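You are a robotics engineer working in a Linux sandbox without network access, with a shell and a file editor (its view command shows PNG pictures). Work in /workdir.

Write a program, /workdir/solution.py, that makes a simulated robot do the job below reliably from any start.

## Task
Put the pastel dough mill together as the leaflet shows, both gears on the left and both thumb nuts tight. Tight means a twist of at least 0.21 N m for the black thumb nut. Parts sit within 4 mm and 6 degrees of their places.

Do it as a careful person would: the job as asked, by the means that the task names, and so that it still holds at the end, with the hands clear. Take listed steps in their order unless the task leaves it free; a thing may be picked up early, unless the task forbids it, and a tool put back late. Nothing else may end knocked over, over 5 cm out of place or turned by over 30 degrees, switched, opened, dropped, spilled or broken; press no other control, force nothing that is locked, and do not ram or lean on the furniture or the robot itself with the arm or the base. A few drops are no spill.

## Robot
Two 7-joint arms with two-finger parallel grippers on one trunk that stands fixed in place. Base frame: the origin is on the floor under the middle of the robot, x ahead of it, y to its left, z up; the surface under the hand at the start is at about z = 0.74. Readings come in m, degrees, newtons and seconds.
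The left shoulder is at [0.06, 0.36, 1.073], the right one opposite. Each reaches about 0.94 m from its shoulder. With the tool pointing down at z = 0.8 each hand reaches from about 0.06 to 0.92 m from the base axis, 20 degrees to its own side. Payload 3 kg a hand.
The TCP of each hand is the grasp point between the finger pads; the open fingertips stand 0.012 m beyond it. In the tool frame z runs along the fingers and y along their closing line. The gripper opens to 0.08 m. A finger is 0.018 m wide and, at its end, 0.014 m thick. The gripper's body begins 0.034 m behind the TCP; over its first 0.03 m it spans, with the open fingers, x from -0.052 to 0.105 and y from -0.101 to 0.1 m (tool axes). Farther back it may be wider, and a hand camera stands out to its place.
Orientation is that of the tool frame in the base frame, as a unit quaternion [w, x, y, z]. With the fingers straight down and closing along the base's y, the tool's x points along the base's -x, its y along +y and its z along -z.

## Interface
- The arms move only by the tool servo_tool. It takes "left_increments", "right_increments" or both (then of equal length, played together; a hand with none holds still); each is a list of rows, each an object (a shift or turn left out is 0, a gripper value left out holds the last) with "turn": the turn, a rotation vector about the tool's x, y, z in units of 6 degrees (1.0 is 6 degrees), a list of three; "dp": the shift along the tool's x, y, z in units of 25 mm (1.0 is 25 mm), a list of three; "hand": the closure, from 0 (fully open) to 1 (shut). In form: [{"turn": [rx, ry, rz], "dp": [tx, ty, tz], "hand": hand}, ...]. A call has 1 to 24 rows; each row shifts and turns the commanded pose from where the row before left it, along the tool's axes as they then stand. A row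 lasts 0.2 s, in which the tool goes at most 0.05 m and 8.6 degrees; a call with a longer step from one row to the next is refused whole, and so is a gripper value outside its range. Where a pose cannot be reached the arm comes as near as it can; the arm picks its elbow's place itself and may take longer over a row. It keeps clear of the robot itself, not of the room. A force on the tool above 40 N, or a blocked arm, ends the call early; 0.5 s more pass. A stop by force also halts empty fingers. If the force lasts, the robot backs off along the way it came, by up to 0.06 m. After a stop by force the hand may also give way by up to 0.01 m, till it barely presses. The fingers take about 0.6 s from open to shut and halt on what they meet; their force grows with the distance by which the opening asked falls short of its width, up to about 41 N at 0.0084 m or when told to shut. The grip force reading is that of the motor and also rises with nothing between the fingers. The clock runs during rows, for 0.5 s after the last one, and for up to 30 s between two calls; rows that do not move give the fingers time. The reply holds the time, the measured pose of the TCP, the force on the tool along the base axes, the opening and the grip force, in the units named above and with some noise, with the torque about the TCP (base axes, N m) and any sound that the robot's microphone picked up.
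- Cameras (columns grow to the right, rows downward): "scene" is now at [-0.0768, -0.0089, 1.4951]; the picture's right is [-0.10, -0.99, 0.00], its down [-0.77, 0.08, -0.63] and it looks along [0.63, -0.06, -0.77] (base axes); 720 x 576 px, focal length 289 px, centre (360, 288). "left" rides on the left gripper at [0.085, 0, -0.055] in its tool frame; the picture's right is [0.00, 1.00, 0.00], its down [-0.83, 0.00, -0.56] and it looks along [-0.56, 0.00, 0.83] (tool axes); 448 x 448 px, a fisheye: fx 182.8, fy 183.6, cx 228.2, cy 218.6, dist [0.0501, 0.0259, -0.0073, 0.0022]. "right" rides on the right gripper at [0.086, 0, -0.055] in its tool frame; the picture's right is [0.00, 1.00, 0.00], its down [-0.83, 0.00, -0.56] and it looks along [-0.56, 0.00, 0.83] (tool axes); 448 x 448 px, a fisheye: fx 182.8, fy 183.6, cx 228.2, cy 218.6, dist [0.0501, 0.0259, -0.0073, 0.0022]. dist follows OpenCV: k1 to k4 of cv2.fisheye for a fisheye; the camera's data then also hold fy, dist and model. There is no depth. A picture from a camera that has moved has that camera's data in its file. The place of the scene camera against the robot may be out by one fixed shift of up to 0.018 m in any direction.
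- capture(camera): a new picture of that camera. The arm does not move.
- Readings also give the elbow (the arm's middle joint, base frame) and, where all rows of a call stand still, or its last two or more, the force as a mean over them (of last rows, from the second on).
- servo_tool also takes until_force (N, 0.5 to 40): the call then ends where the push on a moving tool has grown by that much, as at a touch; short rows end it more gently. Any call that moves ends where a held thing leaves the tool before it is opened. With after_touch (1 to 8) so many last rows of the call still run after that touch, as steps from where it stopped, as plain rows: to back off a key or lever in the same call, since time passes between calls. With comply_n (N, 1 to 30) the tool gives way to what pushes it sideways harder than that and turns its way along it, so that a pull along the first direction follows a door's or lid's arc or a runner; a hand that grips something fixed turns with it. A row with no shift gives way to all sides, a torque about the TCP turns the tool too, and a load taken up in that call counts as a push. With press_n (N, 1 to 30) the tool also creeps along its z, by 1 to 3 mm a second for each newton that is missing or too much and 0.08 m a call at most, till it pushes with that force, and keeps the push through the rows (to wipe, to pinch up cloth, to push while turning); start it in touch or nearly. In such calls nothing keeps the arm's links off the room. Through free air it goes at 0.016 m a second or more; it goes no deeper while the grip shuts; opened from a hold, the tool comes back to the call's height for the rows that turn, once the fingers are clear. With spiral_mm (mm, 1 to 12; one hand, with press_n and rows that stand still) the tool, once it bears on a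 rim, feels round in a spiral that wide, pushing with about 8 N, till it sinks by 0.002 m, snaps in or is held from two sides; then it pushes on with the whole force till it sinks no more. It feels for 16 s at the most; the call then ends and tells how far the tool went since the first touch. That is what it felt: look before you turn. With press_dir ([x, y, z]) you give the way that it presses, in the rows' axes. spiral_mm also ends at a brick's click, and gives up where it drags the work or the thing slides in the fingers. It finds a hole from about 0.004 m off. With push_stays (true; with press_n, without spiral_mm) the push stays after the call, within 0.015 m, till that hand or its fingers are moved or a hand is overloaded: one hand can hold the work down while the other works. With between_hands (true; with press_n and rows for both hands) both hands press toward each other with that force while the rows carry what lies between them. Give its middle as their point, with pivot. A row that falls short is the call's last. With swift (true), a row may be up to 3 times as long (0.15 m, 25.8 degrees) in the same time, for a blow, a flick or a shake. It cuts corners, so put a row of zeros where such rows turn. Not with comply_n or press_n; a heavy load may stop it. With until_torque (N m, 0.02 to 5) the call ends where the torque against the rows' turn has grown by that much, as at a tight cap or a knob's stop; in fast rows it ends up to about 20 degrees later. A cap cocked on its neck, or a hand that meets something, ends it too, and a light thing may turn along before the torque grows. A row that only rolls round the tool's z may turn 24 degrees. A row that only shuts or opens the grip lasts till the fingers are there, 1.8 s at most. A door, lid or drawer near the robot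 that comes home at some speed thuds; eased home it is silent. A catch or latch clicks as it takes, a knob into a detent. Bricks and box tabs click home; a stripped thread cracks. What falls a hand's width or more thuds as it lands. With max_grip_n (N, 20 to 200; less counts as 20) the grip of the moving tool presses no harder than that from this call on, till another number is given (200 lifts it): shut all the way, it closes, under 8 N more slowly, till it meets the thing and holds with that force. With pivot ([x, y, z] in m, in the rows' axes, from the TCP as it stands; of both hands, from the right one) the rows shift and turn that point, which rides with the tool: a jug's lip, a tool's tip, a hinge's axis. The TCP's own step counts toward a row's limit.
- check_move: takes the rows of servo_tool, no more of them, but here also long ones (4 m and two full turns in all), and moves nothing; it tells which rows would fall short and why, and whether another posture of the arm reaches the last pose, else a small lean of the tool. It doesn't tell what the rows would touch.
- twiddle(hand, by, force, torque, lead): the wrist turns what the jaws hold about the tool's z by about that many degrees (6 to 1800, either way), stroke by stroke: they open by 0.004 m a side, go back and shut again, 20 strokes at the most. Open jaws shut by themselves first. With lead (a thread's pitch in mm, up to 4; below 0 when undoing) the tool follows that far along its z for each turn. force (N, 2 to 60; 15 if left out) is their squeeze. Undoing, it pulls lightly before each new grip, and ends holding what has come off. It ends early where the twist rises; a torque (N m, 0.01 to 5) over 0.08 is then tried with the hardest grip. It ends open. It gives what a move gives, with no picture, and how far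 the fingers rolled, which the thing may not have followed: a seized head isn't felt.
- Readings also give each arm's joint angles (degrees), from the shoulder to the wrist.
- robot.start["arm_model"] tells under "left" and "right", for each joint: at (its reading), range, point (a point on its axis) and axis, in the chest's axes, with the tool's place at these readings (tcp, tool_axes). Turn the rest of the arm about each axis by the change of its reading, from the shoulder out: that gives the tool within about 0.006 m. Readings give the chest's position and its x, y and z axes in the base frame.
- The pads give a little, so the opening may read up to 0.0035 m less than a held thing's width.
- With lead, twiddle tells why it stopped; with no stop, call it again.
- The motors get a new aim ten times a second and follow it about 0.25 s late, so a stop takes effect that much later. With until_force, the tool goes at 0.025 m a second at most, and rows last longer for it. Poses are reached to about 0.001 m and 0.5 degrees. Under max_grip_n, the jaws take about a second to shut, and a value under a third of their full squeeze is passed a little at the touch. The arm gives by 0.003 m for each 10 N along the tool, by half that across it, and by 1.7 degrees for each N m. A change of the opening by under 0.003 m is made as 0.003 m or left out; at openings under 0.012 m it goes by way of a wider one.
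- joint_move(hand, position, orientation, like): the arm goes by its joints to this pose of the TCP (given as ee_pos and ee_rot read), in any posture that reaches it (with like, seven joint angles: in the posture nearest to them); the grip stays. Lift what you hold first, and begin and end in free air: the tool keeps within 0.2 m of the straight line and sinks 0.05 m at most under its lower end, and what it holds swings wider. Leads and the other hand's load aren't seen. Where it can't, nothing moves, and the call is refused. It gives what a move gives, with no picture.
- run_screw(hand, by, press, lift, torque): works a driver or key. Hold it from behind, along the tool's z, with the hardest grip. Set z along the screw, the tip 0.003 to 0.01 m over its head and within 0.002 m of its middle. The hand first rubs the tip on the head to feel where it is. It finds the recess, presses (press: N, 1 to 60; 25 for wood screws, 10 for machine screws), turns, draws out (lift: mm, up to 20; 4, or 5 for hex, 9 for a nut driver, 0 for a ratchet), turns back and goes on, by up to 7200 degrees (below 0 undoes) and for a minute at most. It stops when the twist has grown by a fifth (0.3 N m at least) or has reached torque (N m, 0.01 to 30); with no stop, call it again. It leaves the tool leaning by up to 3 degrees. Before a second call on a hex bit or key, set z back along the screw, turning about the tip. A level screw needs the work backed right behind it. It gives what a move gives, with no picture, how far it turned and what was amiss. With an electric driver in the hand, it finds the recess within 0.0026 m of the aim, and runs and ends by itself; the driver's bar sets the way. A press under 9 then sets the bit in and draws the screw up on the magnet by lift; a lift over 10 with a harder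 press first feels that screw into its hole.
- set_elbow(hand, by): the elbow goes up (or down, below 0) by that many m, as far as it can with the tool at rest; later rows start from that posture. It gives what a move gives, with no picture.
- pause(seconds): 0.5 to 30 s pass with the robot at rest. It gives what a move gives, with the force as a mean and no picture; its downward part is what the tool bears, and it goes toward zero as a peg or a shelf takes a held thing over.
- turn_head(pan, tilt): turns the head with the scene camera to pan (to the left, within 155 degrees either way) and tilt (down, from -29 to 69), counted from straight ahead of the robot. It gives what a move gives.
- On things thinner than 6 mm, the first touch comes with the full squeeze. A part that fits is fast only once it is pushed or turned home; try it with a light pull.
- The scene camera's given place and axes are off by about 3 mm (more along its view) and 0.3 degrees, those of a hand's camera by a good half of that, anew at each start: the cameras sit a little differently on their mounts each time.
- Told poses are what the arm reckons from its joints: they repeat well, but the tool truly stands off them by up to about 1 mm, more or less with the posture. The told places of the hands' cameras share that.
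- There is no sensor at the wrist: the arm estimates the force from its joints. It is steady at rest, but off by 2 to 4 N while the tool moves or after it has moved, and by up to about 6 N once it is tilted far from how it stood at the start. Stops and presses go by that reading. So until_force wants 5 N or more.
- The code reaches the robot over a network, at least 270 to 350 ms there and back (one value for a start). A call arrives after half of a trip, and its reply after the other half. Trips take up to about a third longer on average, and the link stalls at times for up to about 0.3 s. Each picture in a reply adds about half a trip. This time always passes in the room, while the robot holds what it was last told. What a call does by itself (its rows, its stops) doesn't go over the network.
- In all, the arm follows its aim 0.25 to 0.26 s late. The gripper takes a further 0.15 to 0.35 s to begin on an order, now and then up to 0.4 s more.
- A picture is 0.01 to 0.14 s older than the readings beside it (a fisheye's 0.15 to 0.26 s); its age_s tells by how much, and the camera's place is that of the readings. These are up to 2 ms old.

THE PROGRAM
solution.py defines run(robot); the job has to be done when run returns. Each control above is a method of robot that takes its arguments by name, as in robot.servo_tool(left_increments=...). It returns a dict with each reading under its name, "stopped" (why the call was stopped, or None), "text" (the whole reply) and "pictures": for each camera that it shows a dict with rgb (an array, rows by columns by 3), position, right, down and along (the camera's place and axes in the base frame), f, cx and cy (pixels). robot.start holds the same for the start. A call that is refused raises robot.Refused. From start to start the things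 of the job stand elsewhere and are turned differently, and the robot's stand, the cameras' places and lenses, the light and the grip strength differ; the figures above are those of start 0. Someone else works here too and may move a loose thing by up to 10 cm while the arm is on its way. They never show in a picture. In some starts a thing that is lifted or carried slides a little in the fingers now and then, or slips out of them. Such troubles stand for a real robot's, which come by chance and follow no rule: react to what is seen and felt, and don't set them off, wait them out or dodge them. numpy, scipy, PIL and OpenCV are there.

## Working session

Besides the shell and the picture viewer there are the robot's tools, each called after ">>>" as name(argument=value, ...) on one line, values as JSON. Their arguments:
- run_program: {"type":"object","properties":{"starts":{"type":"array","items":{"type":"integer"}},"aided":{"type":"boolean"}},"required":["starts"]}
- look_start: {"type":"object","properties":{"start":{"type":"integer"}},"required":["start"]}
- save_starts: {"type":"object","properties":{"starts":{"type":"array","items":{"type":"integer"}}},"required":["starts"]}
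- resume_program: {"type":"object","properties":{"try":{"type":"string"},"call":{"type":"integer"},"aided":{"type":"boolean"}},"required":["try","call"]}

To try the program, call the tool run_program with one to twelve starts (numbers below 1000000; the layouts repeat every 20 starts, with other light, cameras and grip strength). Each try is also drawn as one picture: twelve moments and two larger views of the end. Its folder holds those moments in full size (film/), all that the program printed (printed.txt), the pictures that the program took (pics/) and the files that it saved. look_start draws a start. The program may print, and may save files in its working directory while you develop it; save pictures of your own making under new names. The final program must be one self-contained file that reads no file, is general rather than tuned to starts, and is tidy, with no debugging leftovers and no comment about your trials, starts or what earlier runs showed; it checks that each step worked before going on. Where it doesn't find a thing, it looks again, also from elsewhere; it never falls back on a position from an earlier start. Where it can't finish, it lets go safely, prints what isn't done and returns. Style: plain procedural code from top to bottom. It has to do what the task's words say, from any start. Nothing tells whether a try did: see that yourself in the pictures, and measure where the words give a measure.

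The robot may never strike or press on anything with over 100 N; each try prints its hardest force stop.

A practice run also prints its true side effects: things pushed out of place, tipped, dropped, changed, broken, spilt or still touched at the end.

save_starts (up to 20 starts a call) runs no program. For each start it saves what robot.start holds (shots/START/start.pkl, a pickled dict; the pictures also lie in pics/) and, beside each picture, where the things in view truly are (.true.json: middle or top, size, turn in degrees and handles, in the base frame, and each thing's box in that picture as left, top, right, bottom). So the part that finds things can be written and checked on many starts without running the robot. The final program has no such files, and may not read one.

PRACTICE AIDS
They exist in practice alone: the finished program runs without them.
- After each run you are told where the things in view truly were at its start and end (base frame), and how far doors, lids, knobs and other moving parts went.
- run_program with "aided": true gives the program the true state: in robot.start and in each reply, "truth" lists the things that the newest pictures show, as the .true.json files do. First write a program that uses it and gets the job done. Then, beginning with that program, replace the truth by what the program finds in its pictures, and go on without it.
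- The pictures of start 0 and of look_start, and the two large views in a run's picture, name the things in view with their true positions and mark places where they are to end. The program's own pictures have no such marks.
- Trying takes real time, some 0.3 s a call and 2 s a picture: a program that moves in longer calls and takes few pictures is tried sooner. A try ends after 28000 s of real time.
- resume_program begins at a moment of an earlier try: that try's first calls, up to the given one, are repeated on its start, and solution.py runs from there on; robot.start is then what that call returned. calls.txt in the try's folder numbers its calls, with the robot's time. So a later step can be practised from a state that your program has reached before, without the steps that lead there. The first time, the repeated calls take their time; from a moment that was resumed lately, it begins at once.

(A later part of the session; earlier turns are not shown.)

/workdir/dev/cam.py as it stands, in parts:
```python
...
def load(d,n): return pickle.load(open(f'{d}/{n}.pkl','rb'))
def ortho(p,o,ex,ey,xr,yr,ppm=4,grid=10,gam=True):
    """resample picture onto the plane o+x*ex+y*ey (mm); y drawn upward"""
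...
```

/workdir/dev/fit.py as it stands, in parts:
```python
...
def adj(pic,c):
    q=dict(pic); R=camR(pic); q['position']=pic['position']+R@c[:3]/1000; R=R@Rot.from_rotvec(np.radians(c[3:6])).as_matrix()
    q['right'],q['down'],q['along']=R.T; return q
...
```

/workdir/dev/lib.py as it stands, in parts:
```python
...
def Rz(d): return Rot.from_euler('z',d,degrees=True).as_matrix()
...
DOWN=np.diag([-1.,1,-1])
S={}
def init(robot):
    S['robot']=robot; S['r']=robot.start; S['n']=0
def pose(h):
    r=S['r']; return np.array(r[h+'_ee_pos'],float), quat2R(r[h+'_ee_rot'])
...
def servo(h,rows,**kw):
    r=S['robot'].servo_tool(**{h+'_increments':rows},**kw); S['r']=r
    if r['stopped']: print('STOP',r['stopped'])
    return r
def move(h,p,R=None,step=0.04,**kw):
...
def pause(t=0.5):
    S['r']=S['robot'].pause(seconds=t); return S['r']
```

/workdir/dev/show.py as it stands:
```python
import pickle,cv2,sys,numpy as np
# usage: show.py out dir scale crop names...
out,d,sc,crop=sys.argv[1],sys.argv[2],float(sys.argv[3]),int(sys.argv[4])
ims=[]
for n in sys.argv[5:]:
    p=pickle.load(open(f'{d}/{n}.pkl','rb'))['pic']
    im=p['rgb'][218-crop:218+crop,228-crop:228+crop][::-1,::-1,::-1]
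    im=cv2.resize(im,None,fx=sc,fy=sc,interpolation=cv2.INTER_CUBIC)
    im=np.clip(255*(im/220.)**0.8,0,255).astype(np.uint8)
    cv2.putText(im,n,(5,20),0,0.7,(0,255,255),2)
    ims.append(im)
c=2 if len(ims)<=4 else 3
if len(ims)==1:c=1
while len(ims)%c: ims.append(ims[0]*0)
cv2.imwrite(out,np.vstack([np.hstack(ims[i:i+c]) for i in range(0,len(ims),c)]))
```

View /workdir/runs/008_start0/film.png

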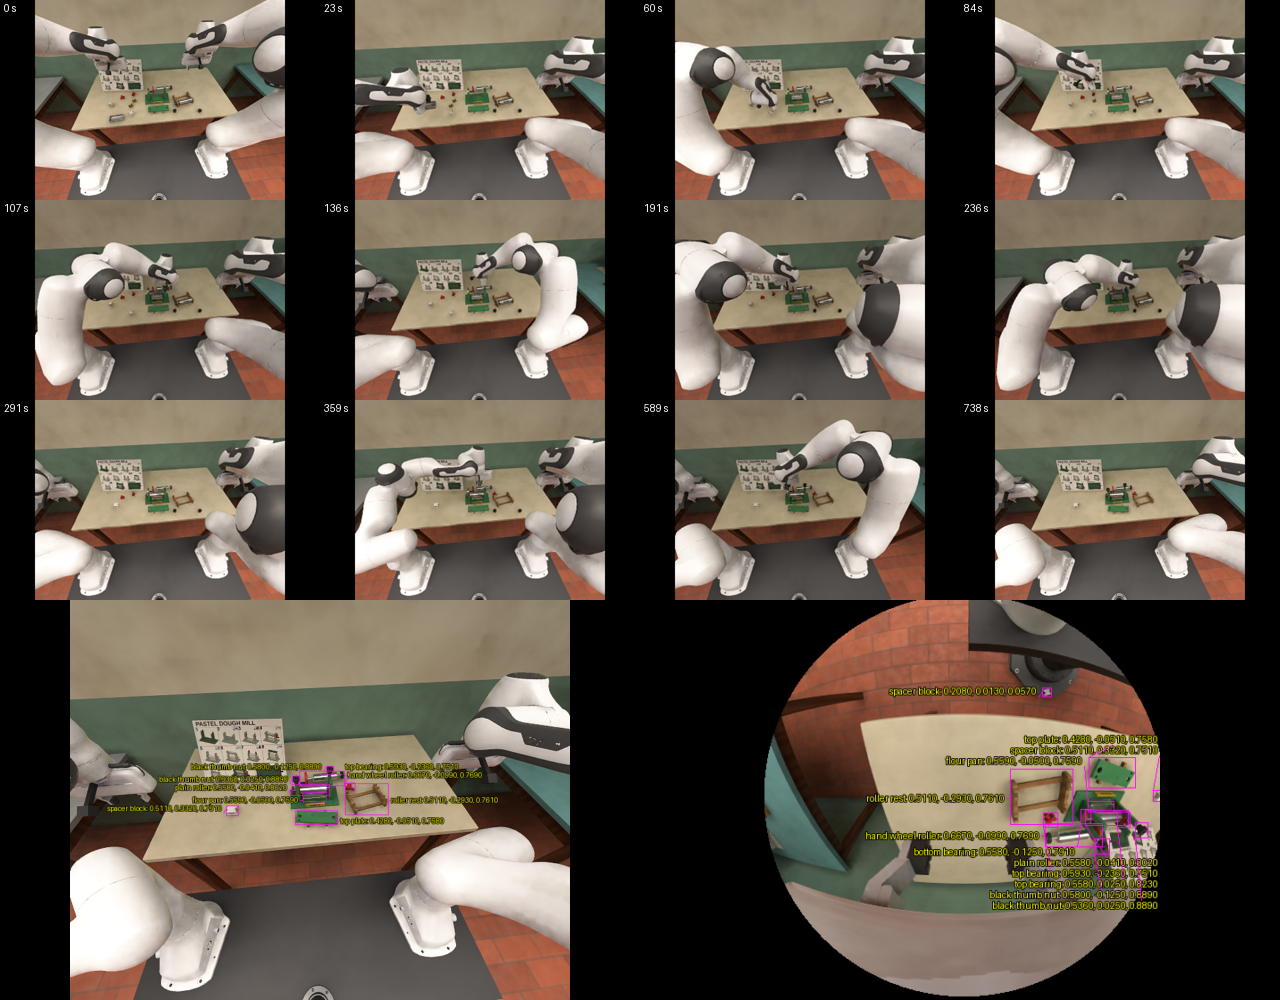

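```bash
cd /workdir; python3 - <<'E'
import pickle,glob,os
d='runs/008_start0/'
for n in ['pan_a','pan_g','bb0_a','bb0_g','bb1_a','bb1_g','sp0_a','sp0_g','sp1_a','sp1_g','tb0_a','tb0_g','tb1_a','tb1_e','tb1_f','tp_a','tp_g']:
    r=pickle.load(open(d+n+'.pkl','rb'))['r']; print(n,r['left_joint angles'],r['left_elbow'])
for n in ['nut0_t0','nut0_t1','tb1_f','bb0_h']:
    r=pickle.load(open(d+n+'.pkl','rb'))['r']; print(n,{k:v for k,v in r.items() if not any(k.startswith(x) for x in ['left_','right_','chest','truth','head','text'])})
for n in ['nut0_g','nut0_t0','nut0_t1','nut0_i','sp0_d','sp0_e','sp0_f','sp1_d','sp1_e','sp1_f','tp_d','tp_e','tp_f','pan_d','pan_e','pan_f','pan_g','pan_h','bb0_d','bb0_e','bb0_f','bb0_g','bb0_h','pr_d','pr_e','pr_f','pr_g','tb0_d','tb0_e','tb0_f']:
    r=pickle.load(open(d+n+'.pkl','rb'))['r']; h='right' if n[:2] in('nu','pr') else 'left'
    nm={'nu':'black thumb nut','sp':'spacer block','tp':'top plate','pa':'flour pan','bb':'bottom bearing','pr':'plain roller','tb':'top bearing'}[n[:2]]
    print(n,r['clock'],r[h+'_ee_pos'],[(t['centre'],t['yaw'],t['tilt']) for t in r['truth'] if t['name']==nm])
E
python3 dev/show.py viz/a.png runs/008_start0 2.2 120 sp0_d sp0_e bb0_d bb0_f pan_f pr_f tb0_f tp_d nut0_f
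```

```text
pan_a [14.7, -29.8, -7.9, 169.5, -6.1, 40.3, -72.6] [-0.0202, 0.3928, 1.388]
pan_g [37.5, 41.4, 1.2, 105.8, -1.9, 32.0, -50.1] [0.274, 0.1941, 1.2551]
bb0_a [26.4, -2.9, -5.3, 143.5, -0.4, 39.5, -33.9] [0.1229, 0.337, 1.3931]
bb0_g [38.4, 27.0, -4.5, 116.3, 3.4, 36.9, 31.4] [0.2339, 0.2299, 1.3171]
bb1_a [24.5, 6.3, -2.8, 131.7, 0.6, 42.3, -40.3] [0.1678, 0.315, 1.3779]
bb1_g [46.7, 40.9, -2.8, 91.6, 2.2, 47.6, 43.0] [0.2481, 0.167, 1.2579]
sp0_a [52.0, -17.2, -26.1, 157.7, -12.0, 38.2, -29.4] [0.0748, 0.4003, 1.3969]
sp0_g [58.1, 29.5, -24.6, 115.6, 19.5, 39.0, 20.8] [0.206, 0.1909, 1.3109]
sp1_a [39.0, -3.7, -41.0, 143.7, -3.7, 38.9, -24.9] [0.127, 0.3761, 1.3919]
sp1_g [61.9, 42.9, -20.9, 91.5, 18.6, 48.9, 33.6] [0.2141, 0.1338, 1.252]
tb0_a [116.3, -32.5, -105.3, 125.0, -40.4, 52.7, -47.1] [0.215, 0.4939, 1.328]
tb0_g [157.1, -48.5, -118.2, 112.8, -54.4, 53.8, 67.4] [0.33, 0.3949, 1.253]
tb1_a [134.0, -46.0, -107.1, 111.9, -50.6, 62.7, 31.7] [0.286, 0.481, 1.275]
tb1_e [134.0, -45.6, -107.4, 112.1, -50.2, 62.4, 32.0] [0.2849, 0.4799, 1.276]
tb1_f [163.9, -76.3, -92.3, 92.7, -76.7, 86.9, 74.0] [0.3788, 0.366, 1.145]
tp_a [154.1, -80.7, -84.8, 118.7, -79.3, 90.2, 2.8] [0.3749, 0.4219, 1.1318]
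tp_g [159.2, -81.3, -95.7, 100.1, -82.4, 82.6, -11.6] [0.3821, 0.395, 1.113]
nut0_t0 {'stopped': None, 'clock': 493.9, 'stops so far': '1, the hardest at 72 N', 'fingers rolled': 960.0, 'strokes': 6, 'taken': ''}
nut0_t1 {'stopped': None, 'clock': 559.1, 'stops so far': '1, the hardest at 72 N', 'fingers rolled': 910.0, 'strokes': 6, 'taken': ''}
tb1_f {'stopped': None, 'clock': 351.7, 'left hand out of reach, approached as far as the arm can': 'row 1 (row 1: joint 1 at its end (1 is at the shoulder); short by 0.018 m and 0.0 degrees)', "left joints allow a turn about the tool's z of": [280.0, -40.0], 'stops so far': '1, the hardest at 72 N', 'taken': ''}
bb0_h {'stopped': None, 'clock': 77.1, 'taken': ''}
nut0_g 427.8 [0.5807, -0.1251, 0.9081] [([0.58, -0.125, 0.896], -163.0, 0), ([0.369, -0.409, 0.752], -163.0, 0)]
nut0_t0 493.9 [0.58, -0.1253, 0.9055] [([0.58, -0.125, 0.893], -45.0, 0), ([0.369, -0.409, 0.752], -163.0, 0)]
nut0_t1 559.1 [0.5801, -0.1252, 0.9034] [([0.58, -0.125, 0.889], 124.0, 0), ([0.369, -0.409, 0.752], -163.0, 0)]
nut0_i 563.6 [0.5801, -0.1249, 0.9595] [([0.58, -0.125, 0.889], 124.0, 0), ([0.369, -0.409, 0.752], -163.0, 0)]
sp0_d 182.5 [0.4011, 0.1821, 0.7785] [([0.401, 0.182, 0.761], -156.0, 0), ([0.521, 0.374, 0.761], -116.0, 0)]
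sp0_e 186.6 [0.4006, 0.1821, 0.9398] [([0.4, 0.183, 0.922], -156.0, 0), ([0.521, 0.374, 0.761], -116.0, 0)]
sp0_f 193.9 [0.5577, 0.0239, 0.908] [([0.208, 0.013, 0.057], 40.0, 90), ([0.521, 0.374, 0.761], -116.0, 0)]
sp1_d 220.1 [0.5212, 0.3739, 0.7775] [([0.208, 0.013, 0.057], 38.0, 90), ([0.521, 0.374, 0.761], -116.0, 0)]
sp1_e 224.1 [0.5206, 0.3743, 0.9309] [([0.208, 0.013, 0.057], -1.0, 90), ([0.511, 0.332, 0.751], -163.0, 90)]
sp1_f 232.3 [0.5589, -0.1253, 0.9084] [([0.208, 0.013, 0.057], 142.0, 90), ([0.511, 0.332, 0.751], -163.0, 90)]
tp_d 376.8 [0.4293, -0.0527, 0.7586] [([0.429, -0.052, 0.758], -91.0, 0)]
tp_e 381.0 [0.4291, -0.0525, 0.9257] [([0.428, -0.051, 0.758], -99.0, 0)]
tp_f 384.5 [0.5581, -0.0505, 0.8939] [([0.428, -0.051, 0.758], -99.0, 0)]
pan_d 18.2 [0.3705, 0.3153, 0.7603] [([0.372, 0.304, 0.751], -85.0, 0)]
pan_e 22.6 [0.3704, 0.3161, 0.9401] [([0.372, 0.305, 0.931], -85.0, 0)]
pan_f 30.4 [0.5585, -0.0384, 0.8997] [([0.558, -0.05, 0.889], -90.0, 2)]
pan_g 38.4 [0.559, -0.0393, 0.7718] [([0.559, -0.051, 0.761], -90.0, 2)]
pan_h 41.4 [0.5587, -0.0387, 0.7718] [([0.559, -0.05, 0.759], -90.0, 0)]
bb0_d 61.5 [0.4896, 0.1954, 0.7629] [([0.49, 0.195, 0.751], 35.0, 0), ([0.546, 0.167, 0.751], 28.0, 0)]
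bb0_e 65.7 [0.4916, 0.1944, 0.9395] [([0.492, 0.194, 0.928], 35.0, 0), ([0.546, 0.167, 0.751], 28.0, 0)]
bb0_f 71.0 [0.5582, 0.0243, 0.8918] [([0.559, 0.024, 0.88], 90.0, 0), ([0.546, 0.167, 0.751], 28.0, 0)]
bb0_g 73.9 [0.5581, 0.0248, 0.8521] [([0.558, 0.024, 0.841], 90.0, 0), ([0.546, 0.167, 0.751], 28.0, 0)]
bb0_h 77.1 [0.5582, 0.0248, 0.8524] [([0.558, 0.025, 0.791], 91.0, 0), ([0.546, 0.167, 0.751], 28.0, 0)]
pr_d 265.5 [0.4746, -0.3134, 0.7797] [([0.471, -0.295, 0.78], -78.0, 0)]
pr_e 269.6 [0.4753, -0.3134, 0.9398] [([0.471, -0.295, 0.94], -78.0, 0)]
pr_f 276.8 [0.5578, -0.0622, 0.8905] [([0.558, -0.043, 0.891], -91.0, 1)]
pr_g 280.0 [0.5588, -0.0623, 0.8419] [([0.558, -0.043, 0.842], -90.0, 1)]
tb0_d 306.5 [0.5991, 0.2855, 0.7588] [([0.632, 0.18, 0.761], -107.0, 0), ([0.599, 0.286, 0.762], 8.0, 0)]
tb0_e 310.8 [0.5992, 0.2847, 0.9391] [([0.632, 0.18, 0.761], -107.0, 0), ([0.599, 0.285, 0.942], 8.0, 0)]
tb0_f 316.8 [0.5582, 0.0244, 0.8898] [([0.632, 0.18, 0.761], -107.0, 0), ([0.558, 0.024, 0.893], 90.0, 0)]
```

View /workdir/viz/a.png

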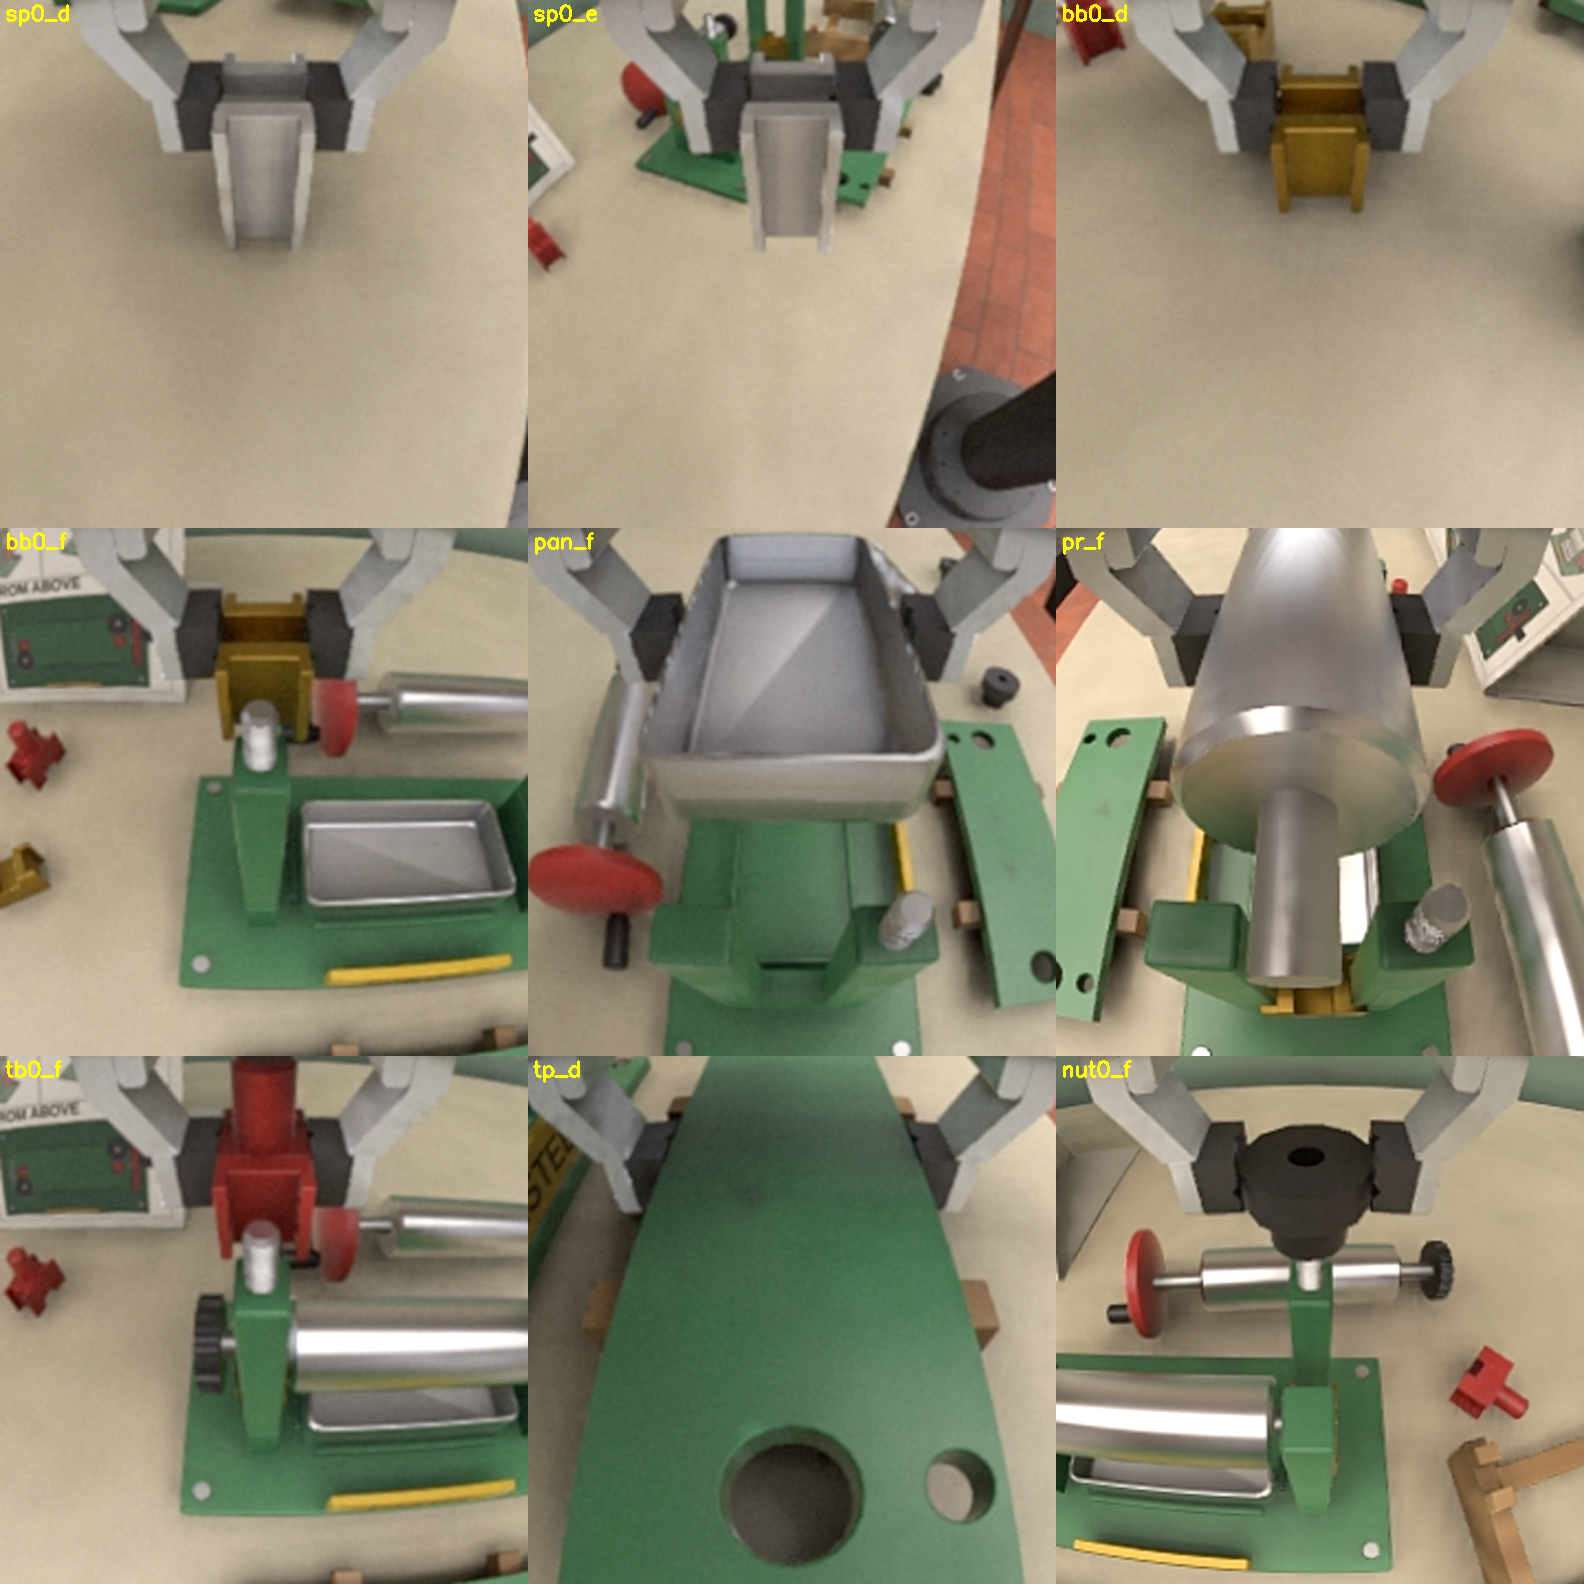

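```bash
cd /workdir
cat > dev/x7.py <<'E'
def run(robot):
    init(robot)
    import io,contextlib
    t0=time.time()
    move('right',[0.40,-0.6,1.08],DOWN)
    move('left',[0.558,0.025,0.97],DOWN)
    h='left'; p,R=pose(h); cmd=np.array([0.558,0.025,0.97])
    def step(d,n=1,still=0,**kw):
        d=np.array(d)/1000; cmd[:]+=d
        r=servo(h,[{'dp':list(DOWN.T@d/n/0.025)}]*n+[{'dp':[0,0,0]}]*still,**kw)
        p,R=pose(h); print(np.round(d*1000,1),n,still,kw,np.round((p-cmd)*1000,1),np.round(np.degrees(Rot.from_matrix(R@DOWN.T).as_rotvec()),2),r['clock'])
    for i in range(4): step([0,0,0])
    for i in range(5): step([0,0,-2])
    for i in range(4): step([0,0,-3],3,until_force=8)
    for i in range(4): step([0.3,0,0])
    for i in range(4): step([-0.3,0,0])
    for i in range(4): step([0,0.3,0],1,3)
    for i in range(3): step([0,0,10],2,3)
    for i in range(3): step([0,0,-10],2,3)
    for i in range(2): pause(1); print(np.round((pose(h)[0]-cmd)*1000,1))
    print('real',time.time()-t0)
    move('left',[0.33,0.42,1.0],DOWN); print(S['r']['left_joint angles'])
    move('left',[0.52,0.2,1.0],DOWN); print(S['r']['left_joint angles'])
    r=robot.set_elbow(hand='left',by=0.3); S['r']=r; print(r['left_joint angles'],r['left_ee_pos'],r['left_ee_rot'],r['clock'],[k for k in r if not k.startswith(('left_','right_'))])
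    step([0,0,0])
    move('left',[0.40,0.62,1.1],DOWN); print(S['r']['left_joint angles'])
    move('left',[0.52,0.2,1.0],DOWN); print(S['r']['left_joint angles'])
    move('left',[0.40,0.62,1.1],DOWN)
    move('right',[0.25,0.27,1.0],Rz(60)@DOWN); print(S['r']['right_joint angles'])
    move('right',[0.25,0.27,0.85],Rz(60)@DOWN); print(S['r']['right_joint angles'],[k for k in S['r'] if not k.startswith(('left_','right_'))])
    robot.capture(camera='scene')
E
cat dev/lib.py dev/x7.py > solution.py
```

```text
(no output)
```

>>> run_program(starts=[0])

```text
start 0: the program ran to its end; ended at 76 s after 45 calls; force stops 0; side effects: none; picture: runs/009_start0/film.png
truly, at the start (base frame, m): flour pan middle [0.372, 0.304, 0.751], turned -85.0 degrees; bottom bearing middle [0.49, 0.195, 0.751], turned 35.0 degrees; bottom bearing middle [0.546, 0.167, 0.751], turned 28.0 degrees; hand wheel roller middle [0.667, -0.099, 0.769], turned 97.0 degrees; spacer block middle [0.401, 0.182, 0.761], turned -156.0 degrees; spacer block middle [0.521, 0.374, 0.761], turned -116.0 degrees; plain roller middle [0.471, -0.295, 0.78], turned -78.0 degrees; top bearing middle [0.632, 0.18, 0.761], turned -107.0 degrees; top bearing middle [0.599, 0.286, 0.761], turned 8.0 degrees; top plate middle [0.429, -0.052, 0.758], turned -91.0 degrees; black thumb nut middle [0.391, -0.191, 0.752], turned -162.0 degrees; black thumb nut middle [0.369, -0.409, 0.752], turned -163.0 degrees; leaflet middle [0.797, 0.285, 0.873], turned -94.0 degrees; roller rest middle [0.511, -0.293, 0.761], turned -78.0 degrees; wooden rest middle [0.429, -0.052, 0.747], turned -91.0 degrees
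truly, at the end (base frame, m): flour pan middle [0.372, 0.304, 0.751], turned -85.0 degrees; bottom bearing middle [0.49, 0.195, 0.751], turned 35.0 degrees; bottom bearing middle [0.546, 0.167, 0.751], turned 28.0 degrees; hand wheel roller middle [0.667, -0.099, 0.769], turned 97.0 degrees; spacer block middle [0.401, 0.182, 0.761], turned -156.0 degrees; spacer block middle [0.521, 0.374, 0.761], turned -116.0 degrees; plain roller middle [0.471, -0.295, 0.78], turned -78.0 degrees; top bearing middle [0.632, 0.18, 0.761], turned -107.0 degrees; top bearing middle [0.599, 0.286, 0.761], turned 8.0 degrees; top plate middle [0.429, -0.052, 0.758], turned -91.0 degrees; black thumb nut middle [0.391, -0.191, 0.752], turned -162.0 degrees; black thumb nut middle [0.369, -0.409, 0.752], turned -163.0 degrees; wooden rest middle [0.429, -0.052, 0.747], turned -91.0 degrees
 {'until_force': 8} [ 0.6 -0.3  0.1] [0. 0. 0.] 19.7
[0.3 0.  0. ] 1 0 {} [ 0.3 -0.3  0.2] [0. 0. 0.] 20.7
[0.3 0.  0. ] 1 0 {} [ 0.  -0.3  0.2] [0. 0. 0.] 21.7
[0.3 0.  0. ] 1 0 {} [-0.3 -0.3  0.2] [0. 0. 0.] 22.7
[0.3 0.  0. ] 1 0 {} [ 0.5 -0.3  0.3] [0. 0. 0.] 23.7
[-0.3  0.   0. ] 1 0 {} [ 0.7 -0.3  0.4] [0. 0. 0.] 24.7
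[-0.3  0.   0. ] 1 0 {} [-0.2 -0.3  0.5] [0. 0. 0.] 25.7
[-0.3  0.   0. ] 1 0 {} [ 0.1 -0.3  0.4] [0. 0. 0.] 26.7
[-0.3  0.   0. ] 1 0 {} [ 0.4 -0.3  0.5] [0. 0. 0.] 27.7
[0.  0.3 0. ] 1 3 {} [ 0.4 -0.6  0.5] [0. 0. 0.] 29.3
[0.  0.3 0. ] 1 3 {} [0.7 0.1 0.3] [0. 0. 0.] 30.9
[0.  0.3 0. ] 1 3 {} [ 0.7 -0.2  0.3] [0. 0. 0.] 32.5
[0.  0.3 0. ] 1 3 {} [ 0.7 -0.5  0.3] [0. 0. 0.] 34.2
[ 0.  0. 10.] 2 3 {} [-0.2 -0.5  0.2] [0. 0. 0.] 36.0
[ 0.  0. 10.] 2 3 {} [ 0.1 -0.7 -0.1] [0. 0. 0.] 37.8
[ 0.  0. 10.] 2 3 {} [ 0.8 -0.6  0.2] [0. 0. 0.] 39.7
[  0.   0. -10.] 2 3 {} [-0.2 -0.2  0.3] [0. 0. 0.] 41.6
[  0.   0. -10.] 2 3 {} [ 0.7 -0.3 -0.2] [0. 0. 0.] 43.5
[  0.   0. -10.] 2 3 {} [-0.3 -0.3  0.3] [0. 0. 0.] 45.3
[-0.3 -0.3  0.3]
[-0.3 -0.3  0.3]
real 31.951013326644897
move left [0.33 0.42 1.  ] err [0.7 0.  0.4] [0. 0. 0.] t 52.9 F [-0.5, -1.6, -1.5] pics []
[-3.4, -48.2, -10.3, 170.4, -9.1, 57.7, -5.5]
move left [0.52 0.2  1.  ] err [ 0.2 -0.6  0. ] [0. 0. 0.] t 56.0 F [-0.5, 0.8, -0.6] pics []
[12.1, -5.0, 7.0, 135.7, 0.8, 49.3, 18.6]
[12.1, -5.1, 7.0, 135.7, 0.8, 49.3, 18.6] [0.5202, 0.1995, 1.0001] [0.0, 0.0, 1.0, 0.0] 57.3 ['stopped', 'text', 'clock', 'left hand out of reach, approached as far as the arm can', 'chest position', 'chest axes', 'head pan, tilt', 'pictures']
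[0. 0. 0.] 1 0 {} [-37.8 173.3  52.1] [0. 0. 0.] 58.2
move left [0.4  0.62 1.1 ] err [ 0.6 -0.8  0. ] [0.   0.   0.11] t 62.2 F [-0.7, 0.3, -0.5] pics []
[-8.6, -24.7, -25.9, 137.2, -11.6, 65.7, -27.7]
move left [0.52 0.2  1.  ] err [1.  0.2 0.1] [-0.23  0.11  0.  ] t 65.4 F [-1.1, -0.2, -1.6] pics []
[12.0, -4.9, 7.2, 135.5, 0.6, 49.5, 18.7]
move left [0.4  0.62 1.1 ] err [-1.6  0.7 -2. ] [0.23 0.   0.11] t 68.6 F [-0.1, -1.2, 1.0] pics []
move right [0.25 0.27 1.  ] err [ 0.2 -0.5 -1.1] [0.18 0.37 0.25] t 74.0 F [0.4, -3.1, -0.9] pics []
[40.5, 28.2, 38.4, 97.1, -19.6, 62.0, 25.3]
move right [0.25 0.27 0.85] err [-1.   1.8  0.9] [-0.1  -0.06 -0.16] t 75.6 F [1.2, -1.3, -1.0] pics []
[45.2, 40.4, 31.5, 100.9, -27.7, 46.5, 29.8] ['stopped', 'text', 'clock', "right joints allow a turn about the tool's z of", 'chest position', 'chest axes', 'head pan, tilt', 'pictures']
```

```bash
cd /workdir; head -28 runs/009_start0/printed.txt | cut -c1-120; cat > dev/t.py <<'E'
import sys; sys.path.insert(0,'dev')
from fit import *
d='runs/006_start0'
cal=pickle.load(open(d+'/par.pkl','rb'))
V=[adj(load(d,'plain_roller%d'%i)['pic'],np.array([cal['R'+str(k)] for k in range(6)])) for i in range(5)]
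R=Rz(-78.35); c=np.array([0.511,-0.293,0.7385])
ims=[ortho(V[2],c+[0,0,0.034],R[:,0],R[:,1],(-100,100),(-80,80),3.3),ortho(V[2],c+[0,0,0.012],R[:,0],R[:,1],(-100,100),(-80,80),3.3)]
ims+=[ortho(V[4],c+R[:,0]*0.081,R[:,1],[0,0,1],(-100,100),(-20,60),3.3),ortho(V[4],c-R[:,0]*0.069,R[:,1],[0,0,1],(-100,100),(-20,60),3.3)]
L=load('runs/007_start0','sr1')['pic']; R=Rz(-94); c=np.array([0.797,0.285,0.74])
ims+=[ortho(L,c+R[:,0]*0.21,R[:,1],[0,0,1],(-165,165),(-20,280),2,20)]
L=load('runs/007_start0','sl2')['pic']
ims+=[ortho(L,c,R[:,0],R[:,1],(-15,315),(-150,150),2,20)]
cv2.imwrite('viz/a.png',np.vstack([np.hstack([i[:,:660] for i in ims[k:k+2]]) for k in (0,2,4)]))
E
python3 dev/t.py
```

```text
move right [ 0.4  -0.6   1.08] err [-0.1  0.5  0.4] [-0.11 -0.11 -0.11] t 2.3 F [-0.7, -1.0, -0.1] pics []
move left [0.558 0.025 0.97 ] err [ 0.2 -0.1  0. ] [-0.23  0.    0.  ] t 4.5 F [-0.5, -0.3, -0.9] pics []
[0. 0. 0.] 1 0 {} [ 0.4 -0.1 -0.1] [0. 0. 0.] 5.5
[0. 0. 0.] 1 0 {} [ 0.4 -0.1 -0.1] [0. 0. 0.] 6.6
[0. 0. 0.] 1 0 {} [ 0.4 -0.1 -0.1] [0. 0. 0.] 7.6
[0. 0. 0.] 1 0 {} [ 0.4 -0.1 -0.1] [0. 0. 0.] 8.6
[ 0.  0. -2.] 1 0 {} [ 0.1 -0.2  0. ] [0. 0. 0.] 9.6
[ 0.  0. -2.] 1 0 {} [ 0.3 -0.1 -0.2] [0. 0. 0.] 10.6
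[ 0.  0. -2.] 1 0 {} [ 0.3  0.  -0.4] [0. 0. 0.] 11.7
[ 0.  0. -2.] 1 0 {} [ 0.2 -0.4  0.5] [0. 0. 0.] 12.7
[ 0.  0. -2.] 1 0 {} [ 0.4 -0.1  0.2] [0. 0. 0.] 13.8
[ 0.  0. -3.] 3 0 {'until_force': 8} [ 0.4 -0.1  0.6] [0. 0. 0.] 15.2
[ 0.  0. -3.] 3 0 {'until_force': 8} [ 0.5 -0.1  0.2] [0. 0. 0.] 16.6
[ 0.  0. -3.] 3 0 {'until_force': 8} [ 0.4 -0.1 -0.1] [0. 0. 0.] 18.1
[ 0.  0. -3.] 3 0 {'until_force': 8} [ 0.6 -0.3  0.1] [0. 0. 0.] 19.7
[0.3 0.  0. ] 1 0 {} [ 0.3 -0.3  0.2] [0. 0. 0.] 20.7
[0.3 0.  0. ] 1 0 {} [ 0.  -0.3  0.2] [0. 0. 0.] 21.7
[0.3 0.  0. ] 1 0 {} [-0.3 -0.3  0.2] [0. 0. 0.] 22.7
[0.3 0.  0. ] 1 0 {} [ 0.5 -0.3  0.3] [0. 0. 0.] 23.7
[-0.3  0.   0. ] 1 0 {} [ 0.7 -0.3  0.4] [0. 0. 0.] 24.7
[-0.3  0.   0. ] 1 0 {} [-0.2 -0.3  0.5] [0. 0. 0.] 25.7
[-0.3  0.   0. ] 1 0 {} [ 0.1 -0.3  0.4] [0. 0. 0.] 26.7
[-0.3  0.   0. ] 1 0 {} [ 0.4 -0.3  0.5] [0. 0. 0.] 27.7
[0.  0.3 0. ] 1 3 {} [ 0.4 -0.6  0.5] [0. 0. 0.] 29.3
[0.  0.3 0. ] 1 3 {} [0.7 0.1 0.3] [0. 0. 0.] 30.9
[0.  0.3 0. ] 1 3 {} [ 0.7 -0.2  0.3] [0. 0. 0.] 32.5
[0.  0.3 0. ] 1 3 {} [ 0.7 -0.5  0.3] [0. 0. 0.] 34.2
[ 0.  0. 10.] 2 3 {} [-0.2 -0.5  0.2] [0. 0. 0.] 36.0
```

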